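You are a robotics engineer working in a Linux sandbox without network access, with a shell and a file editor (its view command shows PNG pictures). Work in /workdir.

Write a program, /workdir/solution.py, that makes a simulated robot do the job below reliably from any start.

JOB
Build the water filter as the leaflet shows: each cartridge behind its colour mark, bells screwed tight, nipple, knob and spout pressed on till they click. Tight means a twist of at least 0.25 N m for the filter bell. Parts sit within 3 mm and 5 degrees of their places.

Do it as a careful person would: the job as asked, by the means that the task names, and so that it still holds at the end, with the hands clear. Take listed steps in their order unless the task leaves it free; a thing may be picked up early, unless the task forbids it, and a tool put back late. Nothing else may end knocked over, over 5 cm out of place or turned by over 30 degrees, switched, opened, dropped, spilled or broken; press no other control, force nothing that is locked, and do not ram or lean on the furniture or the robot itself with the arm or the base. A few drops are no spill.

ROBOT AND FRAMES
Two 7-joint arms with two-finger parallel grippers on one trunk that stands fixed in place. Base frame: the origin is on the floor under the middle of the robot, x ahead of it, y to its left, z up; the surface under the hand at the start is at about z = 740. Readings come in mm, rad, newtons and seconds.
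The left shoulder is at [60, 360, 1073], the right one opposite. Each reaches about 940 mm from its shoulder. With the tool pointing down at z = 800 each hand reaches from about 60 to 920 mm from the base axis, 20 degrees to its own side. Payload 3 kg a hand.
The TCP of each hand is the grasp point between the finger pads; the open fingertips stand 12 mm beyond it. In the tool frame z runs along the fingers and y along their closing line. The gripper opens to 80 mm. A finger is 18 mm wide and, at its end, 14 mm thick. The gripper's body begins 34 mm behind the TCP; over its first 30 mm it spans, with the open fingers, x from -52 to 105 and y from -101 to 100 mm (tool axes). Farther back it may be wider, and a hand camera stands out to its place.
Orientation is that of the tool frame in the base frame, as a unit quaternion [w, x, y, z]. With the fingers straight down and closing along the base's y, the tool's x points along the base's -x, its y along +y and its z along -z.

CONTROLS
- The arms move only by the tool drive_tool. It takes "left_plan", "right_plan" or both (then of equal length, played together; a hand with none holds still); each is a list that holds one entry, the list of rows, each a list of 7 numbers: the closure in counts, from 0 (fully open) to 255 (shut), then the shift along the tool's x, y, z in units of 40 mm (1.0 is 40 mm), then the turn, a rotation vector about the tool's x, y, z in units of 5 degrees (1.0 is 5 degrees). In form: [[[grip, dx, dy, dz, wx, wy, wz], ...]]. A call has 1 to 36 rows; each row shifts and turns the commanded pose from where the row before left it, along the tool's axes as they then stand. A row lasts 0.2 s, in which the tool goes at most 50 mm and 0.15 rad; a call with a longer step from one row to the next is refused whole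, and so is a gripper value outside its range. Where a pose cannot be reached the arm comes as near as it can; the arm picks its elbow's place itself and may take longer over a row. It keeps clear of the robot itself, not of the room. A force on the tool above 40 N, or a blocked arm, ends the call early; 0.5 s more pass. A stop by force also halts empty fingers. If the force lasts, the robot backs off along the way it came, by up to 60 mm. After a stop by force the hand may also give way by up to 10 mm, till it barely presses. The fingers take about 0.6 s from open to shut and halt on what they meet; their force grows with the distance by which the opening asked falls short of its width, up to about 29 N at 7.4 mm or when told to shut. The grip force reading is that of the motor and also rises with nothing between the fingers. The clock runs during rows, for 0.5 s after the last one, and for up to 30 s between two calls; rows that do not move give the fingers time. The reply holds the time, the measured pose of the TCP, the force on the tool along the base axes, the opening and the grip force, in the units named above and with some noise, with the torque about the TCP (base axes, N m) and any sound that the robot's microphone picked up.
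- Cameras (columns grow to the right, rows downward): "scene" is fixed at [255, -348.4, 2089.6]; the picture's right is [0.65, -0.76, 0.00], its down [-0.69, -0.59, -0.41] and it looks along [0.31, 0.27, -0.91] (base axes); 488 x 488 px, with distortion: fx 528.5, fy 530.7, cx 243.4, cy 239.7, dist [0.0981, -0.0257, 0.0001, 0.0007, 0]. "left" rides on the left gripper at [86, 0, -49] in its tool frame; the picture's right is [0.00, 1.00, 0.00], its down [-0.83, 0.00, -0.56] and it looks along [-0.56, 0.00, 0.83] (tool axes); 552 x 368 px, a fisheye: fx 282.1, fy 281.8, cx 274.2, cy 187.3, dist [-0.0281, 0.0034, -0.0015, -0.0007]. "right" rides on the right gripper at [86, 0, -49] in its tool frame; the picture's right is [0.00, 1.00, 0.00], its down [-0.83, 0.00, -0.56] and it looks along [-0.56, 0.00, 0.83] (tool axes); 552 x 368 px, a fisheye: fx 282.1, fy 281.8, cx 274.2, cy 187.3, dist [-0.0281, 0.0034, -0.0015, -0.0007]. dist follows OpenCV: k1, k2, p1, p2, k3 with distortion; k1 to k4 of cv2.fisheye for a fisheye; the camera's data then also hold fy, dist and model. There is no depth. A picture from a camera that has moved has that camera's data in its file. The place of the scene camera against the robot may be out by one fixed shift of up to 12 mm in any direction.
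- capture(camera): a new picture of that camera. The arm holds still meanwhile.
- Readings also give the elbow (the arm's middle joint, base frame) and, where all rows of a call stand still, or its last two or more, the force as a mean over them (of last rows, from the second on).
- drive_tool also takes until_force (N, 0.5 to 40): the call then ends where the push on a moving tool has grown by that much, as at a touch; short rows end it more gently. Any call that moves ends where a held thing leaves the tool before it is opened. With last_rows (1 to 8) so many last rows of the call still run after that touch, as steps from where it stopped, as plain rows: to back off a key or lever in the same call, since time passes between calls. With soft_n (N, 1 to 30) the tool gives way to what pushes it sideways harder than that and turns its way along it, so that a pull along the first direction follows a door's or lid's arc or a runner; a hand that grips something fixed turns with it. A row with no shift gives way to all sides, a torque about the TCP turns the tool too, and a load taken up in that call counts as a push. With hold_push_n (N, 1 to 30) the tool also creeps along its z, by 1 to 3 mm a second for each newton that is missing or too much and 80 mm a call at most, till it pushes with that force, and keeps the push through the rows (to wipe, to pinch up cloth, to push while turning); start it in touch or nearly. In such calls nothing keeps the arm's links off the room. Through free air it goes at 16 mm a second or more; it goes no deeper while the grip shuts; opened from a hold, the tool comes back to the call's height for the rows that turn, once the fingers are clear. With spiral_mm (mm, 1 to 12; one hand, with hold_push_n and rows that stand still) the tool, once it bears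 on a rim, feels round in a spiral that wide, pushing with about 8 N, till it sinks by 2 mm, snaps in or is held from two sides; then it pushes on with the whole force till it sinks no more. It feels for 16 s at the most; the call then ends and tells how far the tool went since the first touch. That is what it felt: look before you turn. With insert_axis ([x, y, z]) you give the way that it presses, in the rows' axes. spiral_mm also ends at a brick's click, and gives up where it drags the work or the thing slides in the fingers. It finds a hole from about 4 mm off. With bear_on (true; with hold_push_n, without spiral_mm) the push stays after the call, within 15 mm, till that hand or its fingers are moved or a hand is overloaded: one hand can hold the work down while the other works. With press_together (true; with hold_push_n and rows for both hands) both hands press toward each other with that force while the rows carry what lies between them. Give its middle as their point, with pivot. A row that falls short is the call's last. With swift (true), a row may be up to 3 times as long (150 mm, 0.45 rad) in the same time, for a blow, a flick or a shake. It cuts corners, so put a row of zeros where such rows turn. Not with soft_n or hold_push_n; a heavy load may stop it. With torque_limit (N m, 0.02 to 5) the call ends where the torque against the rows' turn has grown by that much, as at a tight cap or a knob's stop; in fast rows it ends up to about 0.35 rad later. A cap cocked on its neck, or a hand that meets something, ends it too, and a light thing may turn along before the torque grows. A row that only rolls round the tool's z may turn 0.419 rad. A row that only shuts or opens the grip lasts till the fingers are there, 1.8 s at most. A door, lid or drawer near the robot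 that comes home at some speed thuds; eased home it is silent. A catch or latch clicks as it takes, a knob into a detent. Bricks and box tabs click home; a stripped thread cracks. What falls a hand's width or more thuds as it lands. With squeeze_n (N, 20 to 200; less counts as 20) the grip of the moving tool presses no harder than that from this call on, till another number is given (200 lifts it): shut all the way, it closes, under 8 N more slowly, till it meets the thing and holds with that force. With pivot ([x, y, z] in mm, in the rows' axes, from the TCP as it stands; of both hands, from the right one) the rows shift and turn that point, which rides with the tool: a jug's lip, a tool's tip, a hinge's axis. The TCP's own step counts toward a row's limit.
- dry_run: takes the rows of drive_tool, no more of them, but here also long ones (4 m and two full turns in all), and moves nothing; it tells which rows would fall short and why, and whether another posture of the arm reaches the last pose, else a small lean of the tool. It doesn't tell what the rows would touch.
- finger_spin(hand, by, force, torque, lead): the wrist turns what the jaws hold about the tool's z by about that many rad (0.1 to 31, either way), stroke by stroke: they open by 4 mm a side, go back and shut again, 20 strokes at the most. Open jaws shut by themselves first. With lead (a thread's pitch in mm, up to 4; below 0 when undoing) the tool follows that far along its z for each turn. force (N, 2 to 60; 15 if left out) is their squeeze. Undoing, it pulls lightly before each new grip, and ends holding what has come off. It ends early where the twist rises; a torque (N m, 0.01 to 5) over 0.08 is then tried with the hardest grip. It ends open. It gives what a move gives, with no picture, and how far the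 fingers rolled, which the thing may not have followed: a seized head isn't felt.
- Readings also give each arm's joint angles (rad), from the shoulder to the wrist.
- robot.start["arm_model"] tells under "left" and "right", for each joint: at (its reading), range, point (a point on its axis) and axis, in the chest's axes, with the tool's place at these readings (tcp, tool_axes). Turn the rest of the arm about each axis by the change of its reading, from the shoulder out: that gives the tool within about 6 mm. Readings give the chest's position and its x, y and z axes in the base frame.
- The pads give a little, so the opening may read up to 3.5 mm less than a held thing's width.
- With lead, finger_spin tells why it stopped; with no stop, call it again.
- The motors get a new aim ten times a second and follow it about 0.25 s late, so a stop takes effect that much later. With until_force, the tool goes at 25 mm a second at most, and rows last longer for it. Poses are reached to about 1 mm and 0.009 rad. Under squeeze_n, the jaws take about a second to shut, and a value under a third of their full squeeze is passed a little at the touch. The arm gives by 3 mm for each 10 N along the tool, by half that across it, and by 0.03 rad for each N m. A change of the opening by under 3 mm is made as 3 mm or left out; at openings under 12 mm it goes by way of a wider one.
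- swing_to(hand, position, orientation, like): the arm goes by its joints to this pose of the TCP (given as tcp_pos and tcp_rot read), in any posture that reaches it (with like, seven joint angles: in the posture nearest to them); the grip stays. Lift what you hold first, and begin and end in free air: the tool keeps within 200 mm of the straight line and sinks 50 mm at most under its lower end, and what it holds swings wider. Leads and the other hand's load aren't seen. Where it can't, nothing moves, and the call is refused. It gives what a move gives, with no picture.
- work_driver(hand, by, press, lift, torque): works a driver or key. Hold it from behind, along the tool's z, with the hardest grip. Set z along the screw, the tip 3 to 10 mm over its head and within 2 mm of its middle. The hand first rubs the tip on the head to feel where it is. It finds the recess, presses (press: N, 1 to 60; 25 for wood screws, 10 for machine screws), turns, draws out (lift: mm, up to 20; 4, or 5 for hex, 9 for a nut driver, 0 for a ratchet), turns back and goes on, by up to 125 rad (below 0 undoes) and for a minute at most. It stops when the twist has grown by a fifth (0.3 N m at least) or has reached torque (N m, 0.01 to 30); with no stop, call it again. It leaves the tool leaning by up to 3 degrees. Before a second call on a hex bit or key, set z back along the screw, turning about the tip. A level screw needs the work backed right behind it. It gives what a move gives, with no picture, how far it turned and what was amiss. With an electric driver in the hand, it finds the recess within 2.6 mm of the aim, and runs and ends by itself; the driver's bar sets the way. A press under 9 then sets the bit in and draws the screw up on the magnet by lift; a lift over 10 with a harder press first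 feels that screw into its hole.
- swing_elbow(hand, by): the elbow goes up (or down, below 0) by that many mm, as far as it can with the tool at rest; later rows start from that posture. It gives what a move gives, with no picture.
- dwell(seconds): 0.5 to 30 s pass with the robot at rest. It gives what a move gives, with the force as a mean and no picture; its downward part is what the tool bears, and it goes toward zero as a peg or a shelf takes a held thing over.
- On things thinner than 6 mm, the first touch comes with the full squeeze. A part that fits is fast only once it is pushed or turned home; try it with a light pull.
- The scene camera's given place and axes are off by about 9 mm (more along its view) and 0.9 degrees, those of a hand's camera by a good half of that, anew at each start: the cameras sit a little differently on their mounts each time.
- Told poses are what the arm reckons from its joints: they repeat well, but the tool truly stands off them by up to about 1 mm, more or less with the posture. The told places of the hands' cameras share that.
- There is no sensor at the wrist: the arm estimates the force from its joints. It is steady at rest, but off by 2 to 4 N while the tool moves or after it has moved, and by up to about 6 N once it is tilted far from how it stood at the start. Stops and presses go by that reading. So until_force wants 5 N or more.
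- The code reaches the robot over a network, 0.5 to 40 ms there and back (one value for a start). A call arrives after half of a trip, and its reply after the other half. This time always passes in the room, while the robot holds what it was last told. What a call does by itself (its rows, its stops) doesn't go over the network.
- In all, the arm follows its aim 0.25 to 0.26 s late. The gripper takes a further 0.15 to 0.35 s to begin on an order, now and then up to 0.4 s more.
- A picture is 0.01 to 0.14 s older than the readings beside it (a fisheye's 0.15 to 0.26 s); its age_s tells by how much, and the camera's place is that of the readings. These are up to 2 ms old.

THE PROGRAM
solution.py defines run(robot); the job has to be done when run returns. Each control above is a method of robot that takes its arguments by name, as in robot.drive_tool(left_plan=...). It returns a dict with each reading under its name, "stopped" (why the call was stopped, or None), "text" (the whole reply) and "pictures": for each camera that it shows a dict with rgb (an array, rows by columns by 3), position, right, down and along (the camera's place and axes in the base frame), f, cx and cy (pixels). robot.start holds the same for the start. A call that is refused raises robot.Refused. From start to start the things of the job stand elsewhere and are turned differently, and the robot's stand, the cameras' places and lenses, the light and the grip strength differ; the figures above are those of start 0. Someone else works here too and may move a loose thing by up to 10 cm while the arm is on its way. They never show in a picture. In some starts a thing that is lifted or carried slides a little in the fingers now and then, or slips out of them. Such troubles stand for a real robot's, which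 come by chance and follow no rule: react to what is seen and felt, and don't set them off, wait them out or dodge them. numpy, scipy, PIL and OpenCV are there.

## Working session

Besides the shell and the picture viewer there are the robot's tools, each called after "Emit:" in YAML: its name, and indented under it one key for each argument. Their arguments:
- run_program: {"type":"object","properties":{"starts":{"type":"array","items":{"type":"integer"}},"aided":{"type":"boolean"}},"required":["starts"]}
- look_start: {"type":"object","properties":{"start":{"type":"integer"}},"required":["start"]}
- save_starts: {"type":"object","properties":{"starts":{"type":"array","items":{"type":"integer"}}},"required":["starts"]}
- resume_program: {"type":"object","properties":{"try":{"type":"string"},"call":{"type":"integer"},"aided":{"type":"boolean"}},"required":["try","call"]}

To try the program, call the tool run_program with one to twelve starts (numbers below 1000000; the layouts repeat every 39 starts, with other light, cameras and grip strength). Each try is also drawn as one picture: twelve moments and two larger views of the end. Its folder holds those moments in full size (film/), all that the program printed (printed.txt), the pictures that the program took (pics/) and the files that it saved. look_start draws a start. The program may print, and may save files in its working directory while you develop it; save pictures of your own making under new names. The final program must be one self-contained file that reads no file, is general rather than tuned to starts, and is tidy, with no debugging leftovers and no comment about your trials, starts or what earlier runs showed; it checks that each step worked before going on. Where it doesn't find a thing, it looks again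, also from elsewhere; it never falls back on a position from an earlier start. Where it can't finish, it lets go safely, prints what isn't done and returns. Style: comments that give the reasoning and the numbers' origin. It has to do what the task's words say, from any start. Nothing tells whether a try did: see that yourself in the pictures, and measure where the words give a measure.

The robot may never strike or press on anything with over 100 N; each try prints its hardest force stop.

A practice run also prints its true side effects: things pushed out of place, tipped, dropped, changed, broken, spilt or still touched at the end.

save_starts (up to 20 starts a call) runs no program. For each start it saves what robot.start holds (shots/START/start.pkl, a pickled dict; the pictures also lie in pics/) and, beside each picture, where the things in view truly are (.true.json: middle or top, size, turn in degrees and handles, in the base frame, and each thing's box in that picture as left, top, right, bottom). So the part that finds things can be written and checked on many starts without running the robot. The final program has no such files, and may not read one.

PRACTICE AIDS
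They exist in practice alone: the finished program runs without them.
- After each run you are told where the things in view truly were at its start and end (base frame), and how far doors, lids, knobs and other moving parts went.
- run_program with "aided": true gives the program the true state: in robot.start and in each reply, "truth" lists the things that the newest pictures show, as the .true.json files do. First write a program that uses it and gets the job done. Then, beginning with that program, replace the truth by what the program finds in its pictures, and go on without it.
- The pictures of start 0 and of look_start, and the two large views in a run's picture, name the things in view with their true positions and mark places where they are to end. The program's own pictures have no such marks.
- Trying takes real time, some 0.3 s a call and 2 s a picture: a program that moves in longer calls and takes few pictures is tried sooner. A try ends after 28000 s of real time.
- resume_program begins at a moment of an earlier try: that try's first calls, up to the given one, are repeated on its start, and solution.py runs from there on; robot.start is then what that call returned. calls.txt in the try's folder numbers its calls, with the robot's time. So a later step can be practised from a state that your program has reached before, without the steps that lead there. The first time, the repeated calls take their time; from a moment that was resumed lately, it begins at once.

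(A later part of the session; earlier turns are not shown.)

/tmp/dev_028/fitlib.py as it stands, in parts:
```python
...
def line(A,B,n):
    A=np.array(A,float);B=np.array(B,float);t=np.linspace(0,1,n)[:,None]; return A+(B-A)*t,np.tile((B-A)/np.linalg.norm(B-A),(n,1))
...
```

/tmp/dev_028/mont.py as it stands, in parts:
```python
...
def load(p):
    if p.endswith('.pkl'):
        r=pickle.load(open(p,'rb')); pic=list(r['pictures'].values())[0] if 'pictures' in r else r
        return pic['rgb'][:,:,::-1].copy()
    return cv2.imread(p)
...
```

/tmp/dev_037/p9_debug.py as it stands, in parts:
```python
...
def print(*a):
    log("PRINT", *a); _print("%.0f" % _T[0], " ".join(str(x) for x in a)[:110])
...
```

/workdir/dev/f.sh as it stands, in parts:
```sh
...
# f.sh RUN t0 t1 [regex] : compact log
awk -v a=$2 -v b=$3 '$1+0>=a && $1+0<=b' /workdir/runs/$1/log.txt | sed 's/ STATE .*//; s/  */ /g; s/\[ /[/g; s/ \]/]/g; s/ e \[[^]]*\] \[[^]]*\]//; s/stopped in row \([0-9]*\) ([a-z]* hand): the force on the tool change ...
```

Emit:
run_program:
  starts: [1088,1089,1090,1091,1092,1093,1094,1095,1096,1097,1098,1099]
  aided: true

```text
start 1088: the program ran to its end; ended at 873 s after 420 calls; force stops 0; side effects: none; picture: runs/043_start1088/film.png
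truly, at the start (base frame, mm): filter base middle [710.0, 30.0, 769.0], turned -90.0 degrees; seal ring middle [642.0, 439.0, 754.0], turned -98.0 degrees; sediment cartridge middle [817.0, 327.0, 792.0], turned -98.0 degrees; seal ring middle [630.0, 352.0, 754.0], turned -98.0 degrees; carbon cartridge middle [805.0, 240.0, 792.0], turned -98.0 degrees; seal ring middle [619.0, 265.0, 754.0], turned -98.0 degrees; ceramic cartridge middle [829.0, 414.0, 792.0], turned -98.0 degrees; filter bell middle [809.0, -216.0, 804.0], turned -96.0 degrees; filter bell middle [799.0, -303.0, 804.0], turned -96.0 degrees; filter bell middle [790.0, -391.0, 804.0], turned -96.0 degrees; hose nipple middle [718.0, 270.0, 770.0], turned -98.0 degrees; swan spout middle [639.0, -338.0, 817.0], turned -6.0 degrees; tap knob middle [633.0, -215.0, 755.0], turned -96.0 degrees; aluminium tray middle [728.0, 339.0, 749.0], turned -98.0 degrees; baking tray middle [715.0, -294.0, 749.0], turned -96.0 degrees
truly, at the end (base frame, mm): filter base middle [712.0, 30.0, 769.0], turned -92.0 degrees; seal ring middle [732.0, -56.0, 776.0], turned -128.0 degrees; sediment cartridge middle [738.0, 115.0, 822.0], turned -127.0 degrees; seal ring middle [736.0, 29.0, 776.0], turned -129.0 degrees; carbon cartridge middle [735.0, 29.0, 822.0], turned -92.0 degrees; seal ring middle [739.0, 115.0, 776.0], turned -94.0 degrees; ceramic cartridge middle [732.0, -57.0, 822.0], turned -150.0 degrees; filter bell middle [736.0, 29.0, 838.0], turned -87.0 degrees; filter bell middle [739.0, 115.0, 838.0], turned -95.0 degrees; filter bell middle [732.0, -57.0, 838.0], turned -78.0 degrees; hose nipple middle [673.0, 143.0, 800.0], turned -110.0 degrees; swan spout middle [635.0, -79.0, 848.0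], turned -93.0 degrees; tap knob middle [667.0, -12.0, 791.0], turned -80.0 degrees; aluminium tray middle [728.0, 339.0, 749.0], turned -98.0 degrees; baking tray middle [715.0, -294.0, 749.0], turned -96.0 degrees
870 The filter is built.
end 873 s, 420 calls

start 1089: the program ran to its end; ended at 956 s after 467 calls; force stops 0; side effects: none; picture: runs/043_start1089/film.png
truly, at the start (base frame, mm): filter base middle [664.0, -25.0, 769.0], turned -86.0 degrees; seal ring middle [612.0, 390.0, 754.0], turned -102.0 degrees; sediment cartridge middle [778.0, 265.0, 792.0], turned -102.0 degrees; seal ring middle [594.0, 304.0, 754.0], turned -102.0 degrees; carbon cartridge middle [760.0, 179.0, 792.0], turned -102.0 degrees; seal ring middle [576.0, 218.0, 754.0], turned -102.0 degrees; ceramic cartridge middle [796.0, 351.0, 792.0], turned -102.0 degrees; filter bell middle [769.0, -243.0, 804.0], turned -92.0 degrees; filter bell middle [766.0, -331.0, 804.0], turned -92.0 degrees; filter bell middle [763.0, -419.0, 804.0], turned -92.0 degrees; hose nipple middle [675.0, 216.0, 770.0], turned -102.0 degrees; swan spout middle [609.0, -378.0, 817.0], turned -2.0 degrees; tap knob middle [593.0, -256.0, 755.0], turned -92.0 degrees; baking tray middle [681.0, -329.0, 749.0], turned -92.0 degrees; aluminium tray middle [690.0, 284.0, 749.0], turned -102.0 degrees
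truly, at the end (base frame, mm): filter base middle [666.0, -25.0, 769.0], turned -87.0 degrees; seal ring middle [690.0, -23.0, 776.0], turned -120.0 degrees; sediment cartridge middle [686.0, 62.0, 822.0], turned -121.0 degrees; seal ring middle [686.0, 63.0, 776.0], turned -128.0 degrees; carbon cartridge middle [690.0, -24.0, 822.0], turned -95.0 degrees; seal ring middle [694.0, -110.0, 776.0], turned -119.0 degrees; ceramic cartridge middle [694.0, -110.0, 822.0], turned -154.0 degrees; filter bell middle [694.0, -110.0, 838.0], turned -79.0 degrees; filter bell middle [686.0, 62.0, 838.0], turned -90.0 degrees; filter bell middle [690.0, -24.0, 838.0], turned -65.0 degrees; hose nipple middle [618.0, 85.0, 800.0], turned -115.0 degrees; swan spout middle [599.0, -141.0, 848.0], turned -87.0 degrees; tap knob middle [625.0, -70.0, 791.0], turned -76.0 degrees; baking tray middle [681.0, -329.0, 749.0], turned -92.0 degrees; aluminium tray middle [690.0, 284.0, 749.0], turned -102.0 degrees
128 seal ring 3: the ring does not lie flat round the neck
953 The filter is built.
end 956 s, 467 calls

start 1090: the program ran to its end; ended at 866 s after 418 calls; force stops 0; side effects: none; picture: runs/043_start1090/film.png
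truly, at the start (base frame, mm): filter base middle [695.0, -76.0, 769.0], turned -86.0 degrees; seal ring middle [644.0, 350.0, 754.0], turned -100.0 degrees; sediment cartridge middle [814.0, 231.0, 792.0], turned -100.0 degrees; seal ring middle [629.0, 263.0, 754.0], turned -100.0 degrees; carbon cartridge middle [799.0, 144.0, 792.0], turned -100.0 degrees; seal ring middle [614.0, 176.0, 754.0], turned -100.0 degrees; ceramic cartridge middle [829.0, 318.0, 792.0], turned -100.0 degrees; filter bell middle [821.0, -302.0, 804.0], turned -90.0 degrees; filter bell middle [821.0, -390.0, 804.0], turned -90.0 degrees; filter bell middle [820.0, -478.0, 804.0], turned -90.0 degrees; hose nipple middle [714.0, 177.0, 770.0], turned -100.0 degrees; swan spout middle [665.0, -441.0, 817.0], turned 0.0 degrees; tap knob middle [646.0, -319.0, 755.0], turned -90.0 degrees; baking tray middle [736.0, -390.0, 749.0], turned -90.0 degrees; aluminium tray middle [725.0, 246.0, 749.0], turned -100.0 degrees
truly, at the end (base frame, mm): filter base middle [694.0, -76.0, 769.0], turned -88.0 degrees; seal ring middle [714.0, 10.0, 776.0], turned -123.0 degrees; sediment cartridge middle [714.0, 10.0, 822.0], turned -119.0 degrees; seal ring middle [718.0, -75.0, 776.0], turned -121.0 degrees; carbon cartridge middle [718.0, -75.0, 822.0], turned -98.0 degrees; seal ring middle [722.0, -161.0, 776.0], turned -125.0 degrees; ceramic cartridge middle [722.0, -161.0, 822.0], turned -111.0 degrees; filter bell middle [718.0, -75.0, 838.0], turned -69.0 degrees; filter bell middle [715.0, 11.0, 838.0], turned -39.0 degrees; filter bell middle [722.0, -161.0, 838.0], turned -56.0 degrees; hose nipple middle [647.0, 34.0, 800.0], turned -114.0 degrees; swan spout middle [627.0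, -191.0, 848.0], turned -88.0 degrees; tap knob middle [653.0, -121.0, 791.0], turned -77.0 degrees; baking tray middle [736.0, -390.0, 749.0], turned -90.0 degrees; aluminium tray middle [726.0, 246.0, 749.0], turned -100.0 degrees
863 The filter is built.
end 866 s, 418 calls

start 1091: the program ran to its end; ended at 843 s after 412 calls; force stops 0; side effects: none; picture: runs/043_start1091/film.png
truly, at the start (base frame, mm): filter base middle [666.0, -125.0, 769.0], turned -94.0 degrees; seal ring middle [611.0, 297.0, 754.0], turned -97.0 degrees; sediment cartridge middle [787.0, 186.0, 792.0], turned -97.0 degrees; seal ring middle [601.0, 209.0, 754.0], turned -97.0 degrees; carbon cartridge middle [776.0, 99.0, 792.0], turned -97.0 degrees; seal ring middle [590.0, 122.0, 754.0], turned -97.0 degrees; ceramic cartridge middle [798.0, 274.0, 792.0], turned -97.0 degrees; filter bell middle [775.0, -337.0, 804.0], turned -90.0 degrees; filter bell middle [775.0, -425.0, 804.0], turned -90.0 degrees; filter bell middle [775.0, -513.0, 804.0], turned -90.0 degrees; hose nipple middle [689.0, 128.0, 770.0], turned -97.0 degrees; swan spout middle [620.0, -477.0, 817.0], turned 0.0 degrees; tap knob middle [600.0, -355.0, 755.0], turned -90.0 degrees; aluminium tray middle [698.0, 197.0, 749.0], turned -97.0 degrees; baking tray middle [690.0, -425.0, 749.0], turned -90.0 degrees
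truly, at the end (base frame, mm): filter base middle [668.0, -126.0, 769.0], turned -95.0 degrees; seal ring middle [700.0, -42.0, 776.0], turned -129.0 degrees; sediment cartridge middle [700.0, -43.0, 822.0], turned -116.0 degrees; seal ring middle [692.0, -127.0, 776.0], turned -126.0 degrees; carbon cartridge middle [692.0, -128.0, 822.0], turned -106.0 degrees; seal ring middle [684.0, -213.0, 776.0], turned -133.0 degrees; ceramic cartridge middle [684.0, -213.0, 822.0], turned -118.0 degrees; filter bell middle [692.0, -128.0, 838.0], turned -75.0 degrees; filter bell middle [700.0, -42.0, 838.0], turned -45.0 degrees; filter bell middle [684.0, -213.0, 838.0], turned -65.0 degrees; hose nipple middle [636.0, -10.0, 800.0], turned -109.0 degrees; swan spout middle [586.0, -230.0, 848.0], turned -96.0 degrees; tap knob middle [621.0, -165.0, 791.0], turned -87.0 degrees; baking tray middle [690.0, -425.0, 749.0], turned -90.0 degrees; aluminium tray middle [698.0, 197.0, 749.0], turned -97.0 degrees
840 The filter is built.
end 843 s, 412 calls

start 1092: the program ran to its end; ended at 860 s after 418 calls; force stops 0; side effects: none; picture: runs/043_start1092/film.png
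truly, at the start (base frame, mm): filter base middle [667.0, -27.0, 769.0], turned -89.0 degrees; seal ring middle [598.0, 386.0, 754.0], turned -96.0 degrees; sediment cartridge middle [776.0, 279.0, 792.0], turned -96.0 degrees; seal ring middle [589.0, 299.0, 754.0], turned -96.0 degrees; carbon cartridge middle [766.0, 192.0, 792.0], turned -96.0 degrees; seal ring middle [579.0, 211.0, 754.0], turned -96.0 degrees; ceramic cartridge middle [785.0, 367.0, 792.0], turned -96.0 degrees; filter bell middle [750.0, -240.0, 804.0], turned -88.0 degrees; filter bell middle [754.0, -328.0, 804.0], turned -88.0 degrees; filter bell middle [757.0, -416.0, 804.0], turned -88.0 degrees; hose nipple middle [679.0, 219.0, 770.0], turned -96.0 degrees; swan spout middle [601.0, -386.0, 817.0], turned 2.0 degrees; tap knob middle [576.0, -265.0, 755.0], turned -88.0 degrees; baking tray middle [669.0, -332.0, 749.0], turned -88.0 degrees; aluminium tray middle [686.0, 289.0, 749.0], turned -96.0 degrees; filter leaflet middle [956.0, -34.0, 873.0], turned -90.0 degrees
truly, at the end (base frame, mm): filter base middle [668.0, -26.0, 769.0], turned -90.0 degrees; seal ring middle [692.0, -26.0, 776.0], turned -124.0 degrees; sediment cartridge middle [693.0, 60.0, 822.0], turned -115.0 degrees; seal ring middle [692.0, 60.0, 776.0], turned -128.0 degrees; carbon cartridge middle [692.0, -26.0, 822.0], turned -100.0 degrees; seal ring middle [693.0, -111.0, 776.0], turned -134.0 degrees; ceramic cartridge middle [692.0, -112.0, 822.0], turned -154.0 degrees; filter bell middle [692.0, 60.0, 838.0], turned -88.0 degrees; filter bell middle [692.0, -26.0, 838.0], turned -43.0 degrees; filter bell middle [692.0, -112.0, 838.0], turned -61.0 degrees; hose nipple middle [626.0, 86.0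, 800.0], turned -109.0 degrees; swan spout middle [596.0, -138.0, 848.0], turned -90.0 degrees; tap knob middle [625.0, -69.0, 791.0], turned -76.0 degrees; baking tray middle [669.0, -332.0, 749.0], turned -88.0 degrees; aluminium tray middle [686.0, 289.0, 749.0], turned -96.0 degrees
857 The filter is built.
end 860 s, 418 calls

start 1093: the program ran to its end; ended at 848 s after 413 calls; force stops 0; side effects: none; picture: runs/043_start1093/film.png
truly, at the start (base frame, mm): filter base middle [648.0, -26.0, 769.0], turned -96.0 degrees; seal ring middle [593.0, 399.0, 754.0], turned -98.0 degrees; sediment cartridge middle [767.0, 286.0, 792.0], turned -98.0 degrees; seal ring middle [581.0, 312.0, 754.0], turned -98.0 degrees; carbon cartridge middle [755.0, 199.0, 792.0], turned -98.0 degrees; seal ring middle [569.0, 224.0, 754.0], turned -98.0 degrees; ceramic cartridge middle [779.0, 373.0, 792.0], turned -98.0 degrees; filter bell middle [771.0, -263.0, 804.0], turned -95.0 degrees; filter bell middle [763.0, -351.0, 804.0], turned -95.0 degrees; filter bell middle [756.0, -439.0, 804.0], turned -95.0 degrees; hose nipple middle [668.0, 229.0, 770.0], turned -98.0 degrees; swan spout middle [604.0, -389.0, 817.0], turned -5.0 degrees; tap knob middle [595.0, -266.0, 755.0], turned -95.0 degrees; aluminium tray middle [678.0, 298.0, 749.0], turned -98.0 degrees; baking tray middle [678.0, -344.0, 749.0], turned -95.0 degrees
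truly, at the end (base frame, mm): filter base middle [647.0, -25.0, 769.0], turned -96.0 degrees; seal ring middle [661.0, -112.0, 776.0], turned -133.0 degrees; sediment cartridge middle [679.0, 58.0, 822.0], turned -128.0 degrees; seal ring middle [678.0, 59.0, 776.0], turned -126.0 degrees; carbon cartridge middle [670.0, -27.0, 822.0], turned -98.0 degrees; seal ring middle [670.0, -27.0, 776.0], turned -124.0 degrees; ceramic cartridge middle [662.0, -112.0, 822.0], turned -152.0 degrees; filter bell middle [670.0, -27.0, 838.0], turned -82.0 degrees; filter bell middle [679.0, 58.0, 838.0], turned -98.0 degrees; filter bell middle [662.0, -113.0, 838.0], turned -69.0 degrees; hose nipple middle [615.0, 91.0, 800.0], turned -111.0 degrees; swan spout middle [564.0, -128.0, 848.0], turned -97.0 degrees; tap knob middle [599.0, -63.0, 791.0], turned -86.0 degrees; baking tray middle [678.0, -344.0, 749.0], turned -95.0 degrees; aluminium tray middle [678.0, 299.0, 749.0], turned -98.0 degrees
845 The filter is built.
end 848 s, 413 calls

start 1094: the program ran to its end; ended at 893 s after 447 calls; force stops 0; side effects: none; picture: runs/043_start1094/film.png
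truly, at the start (base frame, mm): filter base middle [671.0, 21.0, 769.0], turned -89.0 degrees; seal ring middle [607.0, 451.0, 754.0], turned -100.0 degrees; sediment cartridge middle [777.0, 333.0, 792.0], turned -100.0 degrees; seal ring middle [592.0, 364.0, 754.0], turned -100.0 degrees; carbon cartridge middle [762.0, 246.0, 792.0], turned -100.0 degrees; seal ring middle [577.0, 277.0, 754.0], turned -100.0 degrees; ceramic cartridge middle [792.0, 419.0, 792.0], turned -100.0 degrees; filter bell middle [752.0, -200.0, 804.0], turned -92.0 degrees; filter bell middle [748.0, -288.0, 804.0], turned -92.0 degrees; filter bell middle [745.0, -375.0, 804.0], turned -92.0 degrees; hose nipple middle [677.0, 279.0, 770.0], turned -100.0 degrees; swan spout middle [591.0, -333.0, 817.0], turned -2.0 degrees; tap knob middle [576.0, -211.0, 755.0], turned -92.0 degrees; baking tray middle [663.0, -284.0, 749.0], turned -92.0 degrees; aluminium tray middle [688.0, 348.0, 749.0], turned -100.0 degrees
truly, at the end (base frame, mm): filter base middle [670.0, 22.0, 769.0], turned -89.0 degrees; seal ring middle [696.0, -63.0, 776.0], turned -124.0 degrees; sediment cartridge middle [693.0, 108.0, 822.0], turned -125.0 degrees; seal ring middle [694.0, 109.0, 776.0], turned -127.0 degrees; carbon cartridge middle [694.0, 23.0, 822.0], turned -94.0 degrees; seal ring middle [694.0, 22.0, 776.0], turned -114.0 degrees; ceramic cartridge middle [695.0, -63.0, 822.0], turned -148.0 degrees; filter bell middle [695.0, -64.0, 838.0], turned -83.0 degrees; filter bell middle [694.0, 22.0, 838.0], turned -98.0 degrees; filter bell middle [693.0, 108.0, 838.0], turned -87.0 degrees; hose nipple middle [626.0, 134.0, 800.0], turned -115.0 degrees; swan spout middle [600.0, -91.0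, 848.0], turned -89.0 degrees; tap knob middle [628.0, -21.0, 791.0], turned -77.0 degrees; aluminium tray middle [688.0, 348.0, 749.0], turned -100.0 degrees; baking tray middle [664.0, -284.0, 749.0], turned -92.0 degrees
231 seal ring 1: the ring does not lie flat round the neck
890 The filter is built.
end 893 s, 447 calls

start 1095: the program ran to its end; ended at 839 s after 417 calls; force stops 0; side effects: none; picture: runs/043_start1095/film.png
truly, at the start (base frame, mm): filter base middle [660.0, -20.0, 769.0], turned -90.0 degrees; seal ring middle [612.0, 390.0, 754.0], turned -102.0 degrees; sediment cartridge middle [778.0, 265.0, 792.0], turned -102.0 degrees; seal ring middle [594.0, 304.0, 754.0], turned -102.0 degrees; carbon cartridge middle [760.0, 179.0, 792.0], turned -102.0 degrees; seal ring middle [576.0, 218.0, 754.0], turned -102.0 degrees; ceramic cartridge middle [796.0, 351.0, 792.0], turned -102.0 degrees; filter bell middle [762.0, -267.0, 804.0], turned -93.0 degrees; filter bell middle [758.0, -355.0, 804.0], turned -93.0 degrees; filter bell middle [753.0, -443.0, 804.0], turned -93.0 degrees; hose nipple middle [675.0, 215.0, 770.0], turned -102.0 degrees; swan spout middle [600.0, -399.0, 817.0], turned -3.0 degrees; tap knob middle [586.0, -277.0, 755.0], turned -93.0 degrees; aluminium tray middle [690.0, 284.0, 749.0], turned -102.0 degrees; baking tray middle [673.0, -351.0, 749.0], turned -93.0 degrees
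truly, at the end (base frame, mm): filter base middle [660.0, -20.0, 769.0], turned -92.0 degrees; seal ring middle [684.0, -21.0, 776.0], turned -121.0 degrees; sediment cartridge middle [686.0, 65.0, 822.0], turned -126.0 degrees; seal ring middle [687.0, 65.0, 776.0], turned -128.0 degrees; carbon cartridge middle [684.0, -21.0, 822.0], turned -101.0 degrees; seal ring middle [681.0, -107.0, 776.0], turned -124.0 degrees; ceramic cartridge middle [682.0, -107.0, 822.0], turned -154.0 degrees; filter bell middle [684.0, -21.0, 838.0], turned -77.0 degrees; filter bell middle [687.0, 65.0, 838.0], turned -92.0 degrees; filter bell middle [682.0, -107.0, 838.0], turned -65.0 degrees; hose nipple middle [620.0, 93.0, 800.0], turned -111.0 degrees; swan spout middle [585.0, -130.0, 848.0], turned -92.0 degrees; tap knob middle [616.0, -62.0, 791.0], turned -83.0 degrees; baking tray middle [673.0, -351.0, 749.0], turned -93.0 degrees; aluminium tray middle [689.0, 284.0, 749.0], turned -102.0 degrees
836 The filter is built.
end 839 s, 417 calls

start 1096: the program ran to its end; ended at 862 s after 419 calls; force stops 0; side effects: none; picture: runs/043_start1096/film.png
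truly, at the start (base frame, mm): filter base middle [726.0, -24.0, 769.0], turned -92.0 degrees; seal ring middle [662.0, 391.0, 754.0], turned -102.0 degrees; sediment cartridge middle [828.0, 265.0, 792.0], turned -102.0 degrees; seal ring middle [644.0, 304.0, 754.0], turned -102.0 degrees; carbon cartridge middle [810.0, 179.0, 792.0], turned -102.0 degrees; seal ring middle [626.0, 218.0, 754.0], turned -102.0 degrees; ceramic cartridge middle [846.0, 351.0, 792.0], turned -102.0 degrees; filter bell middle [819.0, -260.0, 804.0], turned -91.0 degrees; filter bell middle [816.0, -348.0, 804.0], turned -91.0 degrees; filter bell middle [814.0, -436.0, 804.0], turned -91.0 degrees; hose nipple middle [725.0, 216.0, 770.0], turned -102.0 degrees; swan spout middle [660.0, -396.0, 817.0], turned -1.0 degrees; tap knob middle [643.0, -273.0, 755.0], turned -91.0 degrees; baking tray middle [731.0, -346.0, 749.0], turned -91.0 degrees; aluminium tray middle [740.0, 284.0, 749.0], turned -102.0 degrees
truly, at the end (base frame, mm): filter base middle [727.0, -24.0, 769.0], turned -93.0 degrees; seal ring middle [747.0, -110.0, 776.0], turned -129.0 degrees; sediment cartridge middle [755.0, 60.0, 822.0], turned -124.0 degrees; seal ring middle [755.0, 60.0, 776.0], turned -126.0 degrees; carbon cartridge middle [751.0, -25.0, 822.0], turned -94.0 degrees; seal ring middle [750.0, -25.0, 776.0], turned -115.0 degrees; ceramic cartridge middle [747.0, -111.0, 822.0], turned -157.0 degrees; filter bell middle [747.0, -111.0, 838.0], turned -79.0 degrees; filter bell middle [755.0, 61.0, 838.0], turned -93.0 degrees; filter bell middle [751.0, -25.0, 838.0], turned -66.0 degrees; hose nipple middle [690.0, 90.0, 800.0], turned -113.0 degrees; swan spout middle [649.0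, -132.0, 848.0], turned -93.0 degrees; tap knob middle [682.0, -65.0, 791.0], turned -79.0 degrees; baking tray middle [731.0, -346.0, 749.0], turned -91.0 degrees; aluminium tray middle [740.0, 284.0, 749.0], turned -102.0 degrees
859 The filter is built.
end 862 s, 419 calls

start 1097: the program ran to its end; ended at 827 s after 415 calls; force stops 0; side effects: none; picture: runs/043_start1097/film.png
truly, at the start (base frame, mm): filter base middle [709.0, 24.0, 769.0], turned -92.0 degrees; seal ring middle [662.0, 440.0, 754.0], turned -102.0 degrees; sediment cartridge middle [828.0, 315.0, 792.0], turned -102.0 degrees; seal ring middle [644.0, 354.0, 754.0], turned -102.0 degrees; carbon cartridge middle [810.0, 229.0, 792.0], turned -102.0 degrees; seal ring middle [626.0, 268.0, 754.0], turned -102.0 degrees; ceramic cartridge middle [846.0, 401.0, 792.0], turned -102.0 degrees; filter bell middle [825.0, -187.0, 804.0], turned -90.0 degrees; filter bell middle [825.0, -275.0, 804.0], turned -90.0 degrees; filter bell middle [825.0, -363.0, 804.0], turned -90.0 degrees; hose nipple middle [725.0, 265.0, 770.0], turned -102.0 degrees; swan spout middle [670.0, -327.0, 817.0], turned 0.0 degrees; tap knob middle [650.0, -205.0, 755.0], turned -90.0 degrees; aluminium tray middle [740.0, 334.0, 749.0], turned -102.0 degrees; baking tray middle [740.0, -275.0, 749.0], turned -90.0 degrees
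truly, at the end (base frame, mm): filter base middle [710.0, 24.0, 769.0], turned -93.0 degrees; seal ring middle [729.0, -62.0, 776.0], turned -121.0 degrees; sediment cartridge middle [738.0, 109.0, 822.0], turned -130.0 degrees; seal ring middle [733.0, 24.0, 776.0], turned -122.0 degrees; carbon cartridge middle [734.0, 23.0, 822.0], turned -100.0 degrees; seal ring middle [737.0, 110.0, 776.0], turned -95.0 degrees; ceramic cartridge middle [729.0, -62.0, 822.0], turned -148.0 degrees; filter bell middle [734.0, 23.0, 838.0], turned -78.0 degrees; filter bell middle [738.0, 109.0, 838.0], turned -94.0 degrees; filter bell middle [729.0, -63.0, 838.0], turned -66.0 degrees; hose nipple middle [672.0, 138.0, 800.0], turned -114.0 degrees; swan spout middle [632.0, -84.0, 848.0], turned -93.0 degrees; tap knob middle [664.0, -16.0, 791.0], turned -155.0 degrees; aluminium tray middle [740.0, 333.0, 749.0], turned -102.0 degrees; baking tray middle [740.0, -275.0, 749.0], turned -90.0 degrees
824 The filter is built.
end 827 s, 415 calls

start 1098: the program ran to its end; ended at 920 s after 443 calls; force stops 0; side effects: none; picture: runs/043_start1098/film.png
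truly, at the start (base frame, mm): filter base middle [652.0, -25.0, 769.0], turned -93.0 degrees; seal ring middle [577.0, 401.0, 754.0], turned -93.0 degrees; sediment cartridge middle [760.0, 304.0, 792.0], turned -93.0 degrees; seal ring middle [573.0, 314.0, 754.0], turned -93.0 degrees; carbon cartridge middle [756.0, 216.0, 792.0], turned -93.0 degrees; seal ring middle [568.0, 226.0, 754.0], turned -93.0 degrees; ceramic cartridge middle [765.0, 392.0, 792.0], turned -93.0 degrees; filter bell middle [770.0, -262.0, 804.0], turned -94.0 degrees; filter bell middle [764.0, -350.0, 804.0], turned -94.0 degrees; filter bell middle [759.0, -438.0, 804.0], turned -94.0 degrees; hose nipple middle [667.0, 239.0, 770.0], turned -93.0 degrees; swan spout middle [606.0, -392.0, 817.0], turned -4.0 degrees; tap knob middle [594.0, -269.0, 755.0], turned -94.0 degrees; baking tray middle [680.0, -345.0, 749.0], turned -94.0 degrees; aluminium tray middle [671.0, 308.0, 749.0], turned -93.0 degrees; filter leaflet middle [956.0, -34.0, 873.0], turned -90.0 degrees
truly, at the end (base frame, mm): filter base middle [652.0, -24.0, 769.0], turned -94.0 degrees; seal ring middle [676.0, -26.0, 776.0], turned -131.0 degrees; sediment cartridge middle [682.0, 59.0, 822.0], turned -119.0 degrees; seal ring middle [682.0, 60.0, 776.0], turned -136.0 degrees; carbon cartridge middle [676.0, -26.0, 822.0], turned -94.0 degrees; seal ring middle [670.0, -111.0, 776.0], turned -128.0 degrees; ceramic cartridge middle [670.0, -111.0, 822.0], turned -154.0 degrees; filter bell middle [676.0, -26.0, 838.0], turned -81.0 degrees; filter bell middle [683.0, 60.0, 838.0], turned -93.0 degrees; filter bell middle [670.0, -112.0, 838.0], turned -72.0 degrees; hose nipple middle [618.0, 91.0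, 800.0], turned -107.0 degrees; swan spout middle [572.0, -130.0, 848.0], turned -95.0 degrees; tap knob middle [606.0, -64.0, 791.0], turned -79.0 degrees; aluminium tray middle [671.0, 308.0, 749.0], turned -93.0 degrees; baking tray middle [680.0, -344.0, 749.0], turned -94.0 degrees
495 setting on bell 2: the right hand was stopped in row 4 (right hand): the held thing left the tool; the command
917 The filter is built.
end 920 s, 443 calls

start 1099: the program ran to its end; ended at 876 s after 426 calls; force stops 0; side effects: none; picture: runs/043_start1099/film.png
truly, at the start (base frame, mm): filter base middle [710.0, 30.0, 769.0], turned -90.0 degrees; seal ring middle [662.0, 441.0, 754.0], turned -102.0 degrees; sediment cartridge middle [828.0, 315.0, 792.0], turned -102.0 degrees; seal ring middle [644.0, 354.0, 754.0], turned -102.0 degrees; carbon cartridge middle [810.0, 229.0, 792.0], turned -102.0 degrees; seal ring middle [626.0, 268.0, 754.0], turned -102.0 degrees; ceramic cartridge middle [846.0, 401.0, 792.0], turned -102.0 degrees; filter bell middle [795.0, -186.0, 804.0], turned -87.0 degrees; filter bell middle [799.0, -274.0, 804.0], turned -87.0 degrees; filter bell middle [804.0, -362.0, 804.0], turned -87.0 degrees; hose nipple middle [725.0, 266.0, 770.0], turned -102.0 degrees; swan spout middle [647.0, -333.0, 817.0], turned 3.0 degrees; tap knob middle [621.0, -213.0, 755.0], turned -87.0 degrees; baking tray middle [715.0, -278.0, 749.0], turned -87.0 degrees; aluminium tray middle [740.0, 334.0, 749.0], turned -102.0 degrees; filter leaflet middle [1006.0, 16.0, 873.0], turned -90.0 degrees
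truly, at the end (base frame, mm): filter base middle [710.0, 30.0, 769.0], turned -91.0 degrees; seal ring middle [732.0, -56.0, 776.0], turned -122.0 degrees; sediment cartridge middle [735.0, 116.0, 822.0], turned -130.0 degrees; seal ring middle [735.0, 116.0, 776.0], turned -124.0 degrees; carbon cartridge middle [734.0, 29.0, 822.0], turned -94.0 degrees; seal ring middle [734.0, 30.0, 776.0], turned -114.0 degrees; ceramic cartridge middle [732.0, -56.0, 822.0], turned -148.0 degrees; filter bell middle [732.0, -56.0, 838.0], turned -82.0 degrees; filter bell middle [734.0, 30.0, 838.0], turned -96.0 degrees; filter bell middle [736.0, 116.0, 838.0], turned -31.0 degrees; hose nipple middle [669.0, 143.0, 800.0], turned -114.0 degrees; swan spout middle [635.0, -79.0, 848.0], turned -92.0 degrees; tap knob middle [666.0, -12.0, 791.0], turned -81.0 degrees; baking tray middle [715.0, -278.0, 749.0], turned -87.0 degrees; aluminium tray middle [740.0, 334.0, 749.0], turned -102.0 degrees
873 The filter is built.
end 876 s, 426 calls
```

```bash
cd /workdir; for s in $(seq 1088 1099); do awk '/STEP spout/{g=1} g' runs/043_start$s/log.txt | sed 's/  */ /g; s/\[ /[/g; s/ \]/]/g' | grep -E "fit spout" | tail -n +4 | sed -E 's/ vs exp.*\| err/ err/' | cut -c1-140 | sed "s/^/$s/"; done; grep -c "first touch" runs/043_*/log.txt | grep -v ':0'
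```

```text
1088 839.8 fit spout v395 sc 0.61 [663.66 -82.26 800.35] lean [-0.05 0.07] yaw 177.5 err [0.63 -0.89 -0.67] tilt 0 yaw -94.0
1088 857.0 fit spout v409 sc 0.65 [664.66 -79.85 775.47] lean [0.18 -0.5] yaw 177.0 err [0.92 0.02 -1.43] tilt 0 yaw -93.0
1088 869.8 fit spout v419 sc 0.62 [664.82 -80.6 775.88] lean [-0.24 -0.03] yaw 177.6 err [0.54 -0.44 -0.24] tilt 0 yaw -93.0
1089 918.0 fit spout v435 sc 0.69 [604.78 -149.23 924.74] lean [0.4 -0.43] yaw -178.5 err [0.29 0.47 -1.07] tilt 0 yaw -88.0
1089 921.4 fit spout v441 sc 0.59 [627.54 -139.35 799.31] lean [-0.11 -0.07] yaw -178.4 err [0.42 0.73 -0.74] tilt 0 yaw -88.0
1089 939.6 fit spout v456 sc 0.66 [627.82 -138.7 775.84] lean [-0.15 -0.14] yaw -177.0 err [-0.33 0.6 -1.24] tilt 0 yaw -87.0
1089 952.7 fit spout v466 sc 0.66 [627.42 -139.04 775.81] lean [-0.14 0.17] yaw -176.7 err [-0.7 0.5 -0.25] tilt 0 yaw -87.0
1090 832.7 fit spout v393 sc 0.60 [653.97 -192.99 800.32] lean [-0.02 -0.24] yaw -178.3 err [0.96 -0.16 -1.69] tilt 0 yaw -88.0
1090 849.7 fit spout v407 sc 0.69 [656.33 -190.73 775.03] lean [0.26 -0.54] yaw -178.8 err [0.66 -0. -1.84] tilt 1 yaw -88.0
1090 862.7 fit spout v417 sc 0.62 [655.5 -191.51 775.78] lean [-0.21 0.13] yaw -177.4 err [-0.74 -1.65 -0.32] tilt 0 yaw -88.0
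1091 810.0 fit spout v387 sc 0.56 [614.04 -235.12 799.62] lean [0.29 0.07] yaw 173.7 err [-0.43 -0.84 -1.24] tilt 0 yaw -97.0
1091 826.9 fit spout v401 sc 0.69 [615.3 -233.25 775.84] lean [-0.62 -0.93] yaw 173.1 err [0.74 0.08 -1.42] tilt 1 yaw -96.0
1091 840.1 fit spout v411 sc 0.66 [614.43 -233.56 775.85] lean [-0.21 0.04] yaw 173.6 err [-0.66 -0.27 -0.26] tilt 0 yaw -96.0
1092 826.5 fit spout v393 sc 0.60 [623.84 -138.68 799.31] lean [-0.07 -0.07] yaw 179.4 err [0.76 -0.46 -1.73] tilt 0 yaw -90.0
1092 843.6 fit spout v407 sc 0.69 [624.91 -137.8 775.32] lean [0.23 -0.55] yaw 179.0 err [1.2 -0. -1.57] tilt 0 yaw -90.0
1092 857.0 fit spout v417 sc 0.67 [624.79 -138.32 775.74] lean [-0.15 0.11] yaw -179.7 err [-0.39 -0.35 -0.34] tilt 0 yaw -90.0
1093 814.3 fit spout v388 sc 0.57 [591.97 -132.51 799.92] lean [0.06 -0.23] yaw 173.3 err [0.24 -1.42 -1.04] tilt 1 yaw -98.0
1093 831.4 fit spout v402 sc 0.68 [592.79 -132.57 776.32] lean [0.48 -0.95] yaw 172.6 err [0.63 -1.04 -1.39] tilt 1 yaw -97.0
1093 844.8 fit spout v412 sc 0.60 [593.06 -132.96 775.89] lean [-0.22 0.1] yaw 173.3 err [-0.01 -1.43 -0.23] tilt 0 yaw -97.0
1094 857.0 fit spout v420 sc 0.58 [628.5 -93.14 799.68] lean [-0.09 0.42] yaw 179.8 err [0.39 0.52 -1.37] tilt 0 yaw -90.0
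1094 875.4 fit spout v435 sc 0.72 [628.49 -90.44 776.67] lean [-0.34 -0.32] yaw -178.8 err [0.08 -0.46 -0.51] tilt 1 yaw -89.0
1094 890.0 fit spout v446 sc 0.66 [628.55 -90.75 775.69] lean [-0.18 0.03] yaw -178.8 err [-0.67 -0.34 -0.4] tilt 0 yaw -89.0
1095 806.2 fit spout v392 sc 0.61 [611.67 -130.86 800.5] lean [0.03 -0.26] yaw 178.5 err [-1.28 -0.43 -0.48] tilt 1 yaw -92.0
1095 823.2 fit spout v406 sc 0.71 [614.17 -131.17 776.09] lean [0.1 -0.56] yaw 177.8 err [0.32 -0.78 -1.86] tilt 0 yaw -92.0
1095 836.0 fit spout v416 sc 0.70 [613.45 -131.93 775.78] lean [-0.06 0.03] yaw 178.5 err [-0.62 -1.1 -0.25] tilt 0 yaw -92.0
1096 818.1 fit spout v384 sc 0.65 [654.59 -142.84 924.28] lean [0.76 0.06] yaw 177.1 err [0.58 -0.29 -1.34] tilt 0 yaw -93.0
1096 821.3 fit spout v390 sc 0.51 [679.17 -133.94 799.48] lean [-0.24 -0.09] yaw 176.8 err [-0.09 -0.44 0.36] tilt 0 yaw -93.0
1096 828.0 fit spout v390 sc 0.64 [680.27 -133.51 797.87] lean [-0.22 -0.32] yaw 176.6 err [1.04 -0.21 -1.23] tilt 0 yaw -93.0
1096 846.3 fit spout v408 sc 0.64 [678.68 -134.02 775.8] lean [0.47 -0.41] yaw 176.8 err [1.32 0.06 -0.96] tilt 0 yaw -93.0
1096 858.9 fit spout v418 sc 0.59 [678.56 -134.58 775.8] lean [0.01 0.27] yaw 177.8 err [0.6 -1.12 -0.2] tilt 0 yaw -93.0
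1097 793.0 fit spout v389 sc 0.60 [660.77 -84.97 801.72] lean [0.11 -0.41] yaw 177.2 err [-0.05 -0.07 -1.21] tilt 1 yaw -93.0
1097 809.6 fit spout v403 sc 0.71 [661.13 -85.23 775.98] lean [0.41 0.14] yaw 176.7 err [0.69 0.62 -1.82] tilt 0 yaw -93.0
1097 823.6 fit spout v414 sc 0.65 [660.78 -85.01 775.86] lean [-0.37 -0.07] yaw 176.7 err [-0.64 0.57 -0.33] tilt 0 yaw -93.0
1098 887.5 fit spout v418 sc 0.56 [600.12 -134.02 800.49] lean [0.11 0.02] yaw 175.6 err [0.34 -0.74 -1.46] tilt 0 yaw -95.0
1098 904.6 fit spout v432 sc 0.70 [601.42 -133.26 775.41] lean [0.27 -0.34] yaw 174.3 err [0.91 0.18 -1.44] tilt 0 yaw -95.0
1098 917.3 fit spout v442 sc 0.62 [601.24 -133.23 775.79] lean [-0.44 0.09] yaw 175.2 err [-0.22 -0.69 -0.44] tilt 0 yaw -95.0
1099 836.5 fit spout v393 sc 0.71 [638.13 -90.51 925.47] lean [1.06 0.22] yaw 178.7 err [0.48 -0.55 -1.01] tilt 0 yaw -92.0
1099 839.9 fit spout v399 sc 0.62 [662.65 -82.96 799.59] lean [-0.05 0.05] yaw 178.2 err [-0.4 0. -1.44] tilt 1 yaw -92.0
1099 858.4 fit spout v414 sc 0.69 [664.41 -81.02 775.86] lean [0.24 -0.41] yaw 177.6 err [0.74 -0.31 -1.01] tilt 0 yaw -92.0
1099 872.7 fit spout v425 sc 0.61 [663.46 -81.3 775.8] lean [-0.35 -0.03] yaw 177.9 err [-0.95 -1.25 -0.38] tilt 0 yaw -92.0
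runs/043_start1096/log.txt:1
```

```bash
cd /workdir && grep -H -B2 "left the tool" runs/0[0-4]*/log.txt | grep -E " #[0-9]+ " | sed 's/runs\///; s/\/log.txt[-:]//; s/  */ /g; s/\[ /[/g; s/ \]/]/g; s/ e \[[^]]*\] \[[^]]*\]//; s/ F \[[^]]*\]//; s/: the held thing left the tool.*/ LEFT/' | cut -c1-150 | grep -B1 LEFT | grep -v '^--'; grep -l "slipped out" runs/*/printed.txt
```

```text
018_start1 238.3 #162 r [761.8 -350.7 855.9] hd26 tl0 o 57.1 g 34.6 
018_start1 239.8 #163 r [761.8 -350.7 881.2] hd26 tl0 o 47.1 g 0.0 ['stopped in row 5 (right hand) LEFT
018_start2 244.6 #169 r [750.8 -200.5 879.9] hd28 tl3 o 57.2 g 33.1 
018_start2 246.1 #170 r [751.2 -199.8 1020.8] hd28 tl3 o 0.0 g 0.1 ['stopped in row 4 (right hand) LEFT
023_start53 240.2 #151 l [759.2 179.2 850.1] hd-34 tl0 o 34.2 g 37.6 
023_start53 241.6 #152 l [760.3 179.6 998.2] hd-34 tl1 o 0.0 g 26.8 ['stopped in row 4 (left hand) LEFT
027_start1039 410.9 #214 r [806.7 -329.4 878.6] hd-23 tl0 o 57.1 g 36.7 
027_start1039 412.4 #215 r [807. -328.9 1010.] hd-23 tl0 o 0.0 g 28.7 ['stopped in row 4 (right hand) LEFT
028_start1049 240.3 #140 l [805.4 238.7 849.7] hd-34 tl0 o 35.7 g 30.1 
028_start1049 241.8 #141 l [805.3 238.7 980.2] hd-34 tl0 o 0.0 g 22.4 ['stopped in row 4 (left hand) LEFT
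028_start1050 559.6 #264 r [769.4 -242.1 853.8] hd10 tl0 o 57.0 g 38.0 
028_start1050 561.1 #265 r [769.2 -242.3 878.9] hd10 tl0 o 47.0 g 0.1 ['stopped in row 5 (right hand) LEFT
034_start1053 579.1 #271 r [754.1 -327.6 853.9] hd3 tl1 o 57.5 g 39.4 
034_start1053 580.7 #272 r [754.5 -327.8 878.6] hd3 tl1 o 47.5 g 0.1 ['stopped in row 7 (right hand) LEFT
036_start1070 572.9 #274 r [805.7 -196.3 853.7] hd12 tl0 o 56.7 g 44.4 
036_start1070 574.5 #275 r [805.1 -196.1 877.4] hd12 tl0 o 46.7 g 0.1 ['stopped in row 7 (right hand) LEFT
036_start1072 355.9 #206 r [811.5 -339.8 879.2] hd-29 tl7 o 57.4 g 33.1 
036_start1072 357.8 #207 r [806.9 -324.1 1035.9] hd-26 tl7 o 0.0 g 23.2 ['heard: thud', 'stopped in row 6 (right hand) LEFT
038_start1078 477.1 #249 r [805.8 -326.6 878.6] hd-23 tl0 o 57.2 g 36.7 
038_start1078 478.8 #250 r [805.9 -326.1 1000.] hd-23 tl0 o 0.0 g 27.8 ['stopped in row 4 (right hand) LEFT
043_start1089 168.6 #92 r [693. -110.7 787.8] hd52 tl0 o 70.2 g 0.0 
043_start1089 170.5 #93 r [692.3 -109.9 787.6] hd52 tl0 o 54.8 g 38.5 ['stopped in row 1 (right hand) LEFT
043_start1098 493.2 #256 r [769.7 -263.9 878.4] hd8 tl0 o 57.0 g 36.4 
043_start1098 494.8 #257 r [769.9 -263.5 1018.6] hd7 tl0 o 0.0 g 28.6 ['stopped in row 4 (right hand) LEFT
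```

```bash
cd /workdir && python3 - <<'EOF'
from PIL import Image
import glob
fs=sorted(glob.glob('runs/037_start1078/film/*'))
print(fs[-4:])
ims=[Image.open('start0/pics/000_scene.png').convert('RGB')]+[Image.open(f).convert('RGB') for f in fs[-1:]]
ims=[i.resize((int(i.width*520/i.height),520)) for i in ims]
W=sum(i.width for i in ims); o=Image.new('RGB',(W,520)); x=0
for i in ims: o.paste(i,(x,0)); x+=i.width
o.save('v/a.png')
import pickle
s=pickle.load(open(glob.glob('shots/*/start.pkl')[0],'rb'))
for j in s['arm_model']['right']['joints'] if 'joints' in s['arm_model']['right'] else [s['arm_model']['right']]: print(j)
EOF
grep -h "STEP setting on bell 3" runs/038_start1078/log.txt | cut -c1-60; grep -E "STEP|PRINT" runs/038_start1078/log.txt | sed 's/ STATE.*//' | tail -22 | cut -c1-120; sed -n '236,246p' runs/037_start1078/calls.txt
```

```text
['runs/037_start1078/film/08_364s.png', 'runs/037_start1078/film/09_515s.png', 'runs/037_start1078/film/10_757s.png', 'runs/037_start1078/film/11_875s.png']
{'at': [0.13474, 0.04154, 0.08657, 2.15635, -0.00436, 0.94457, 0.22375], 'range': [[-2.86234, 2.86234], [-1.72788, 1.72788], [-2.86234, 2.86234], [0.10472, 3.03687], [-2.86234, 2.86234], [-0.57596, 3.12414], [-3.64774, 2.07694]], 'point': [[60.0, -360.0, 0.0], [60.0, -360.0, 0.0], [73.0, -358.2, 315.7], [153.4, -340.2, 312.3], [503.9, -260.8, 153.9], [503.9, -260.8, 153.9], [589.7, -241.3, 46.8]], 'axis': [[0.0, 0.0, 1.0], [-0.1343, 0.9909, 0.0], [0.0411, 0.0056, 0.9991], [-0.2193, 0.9756, 0.0036], [0.7897, 0.1797, -0.5866], [-0.2218, 0.9751, 0.0001], [-0.0006, 0.0, -1.0]], 'slides': [False, False, False, False, False, False, False], 'tcp': [589.6, -241.3, -53.2], 'tool_axes': [[-1.0, 0.0001, 0.0006], [0.0001, 1.0, 0.0], [-0.0006, 0.0, -1.0]]}
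 592.7 STEP setting on bell 3 call 283 STATE {'base': [[-0.0
   0.0 STEP finding the base with the right hand call 0
  22.4 STEP finding the base with the left hand call 18
  50.9 STEP seal ring 3 call 31
 104.3 STEP seal ring 2 call 61
 174.3 STEP seal ring 1 call 100
 227.9 STEP cartridge 3 call 131
 264.3 STEP cartridge 2 call 154
 299.4 STEP cartridge 1 call 177
 333.9 STEP setting on bell 1 call 200
 377.6 STEP screwing bell 1 tight call 224
 447.4 STEP setting on bell 2 call 235
 478.8 PRINT setting on bell 2: the right hand was stopped in row 4 (right hand): the held thing left the tool; the comm
 521.0 STEP screwing bell 2 tight call 273
 592.7 STEP setting on bell 3 call 283
 633.8 STEP screwing bell 3 tight call 306
 706.0 STEP nipple call 316
 752.7 STEP knob call 348
 806.3 STEP spout call 379
 858.6 PRINT The filter is built.
 858.6 STEP clearing the left hand call 408
 858.6 STEP clearing the right hand call 408
236 459.3 s capture
237 460.5 s drive_tool
238 464.2 s drive_tool
239 464.2 s capture
240 465.9 s drive_tool
241 467.8 s drive_tool
242 470.0 s drive_tool
243 471.3 s drive_tool
244 473.6 s drive_tool
245 473.6 s capture
246 475.3 s drive_tool
```

View /workdir/v/a.png

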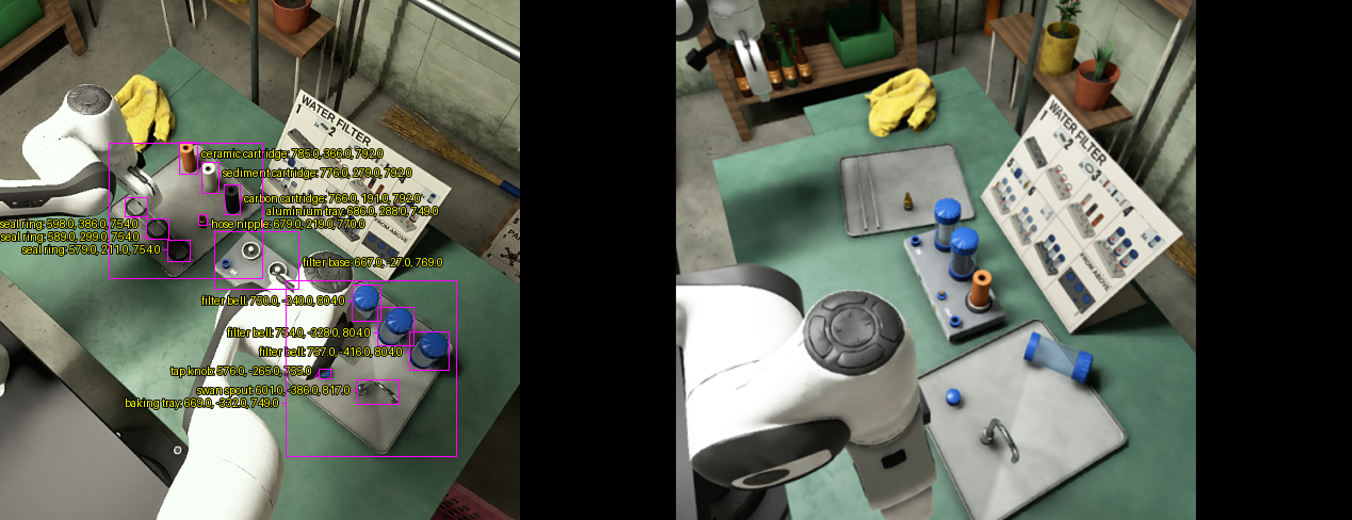

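```bash
cd /workdir && ls shots | wc -l; python3 - <<'EOF'
import pickle,glob,json,numpy as np,cv2
tiles=[]
for d in sorted(glob.glob('shots/*'))[:39:5]:
    s=pickle.load(open(d+'/start.pkl','rb')); p=s['pictures']['scene']
    T=json.load(open(glob.glob(d+'/pics/*scene*.true.json')[0])); T=T if isinstance(T,list) else T.get('things',T)
    R=np.array([p['right'],p['down'],p['along']]); 
    xs=np.arange(1100,200,-4.); ys=np.arange(700,-700,-4.)
    P=np.stack([*np.meshgrid(xs,ys,indexing='ij'),np.full((len(xs),len(ys)),740.)],-1)
    q=(P-p['position'])@R.T; u=q[...,:2]/q[...,2:]; r2=(u**2).sum(-1,keepdims=True); k=p['dist']
    uv=u*(1+k[0]*r2+k[1]*r2**2)*[p['f'],p['fy']]+[p['cx'],p['cy']]
    im=cv2.remap(p['rgb'],uv.astype(np.float32),None,cv2.INTER_LINEAR).copy()
    for x in (300,400,500): cv2.line(im,(0,int((1100-x)/4)),(350,int((1100-x)/4)),(255,255,0),1); cv2.putText(im,str(x),(0,int((1100-x)/4)),0,.35,(255,255,0))
    cv2.putText(im,d[6:],(0,12),0,.5,(255,0,255))
    tiles.append(im)
cv2.imwrite('v/a.png',np.vstack([np.hstack(tiles[:4]),np.hstack(tiles[4:8])])[...,::-1])
EOF
```

```text
39
```

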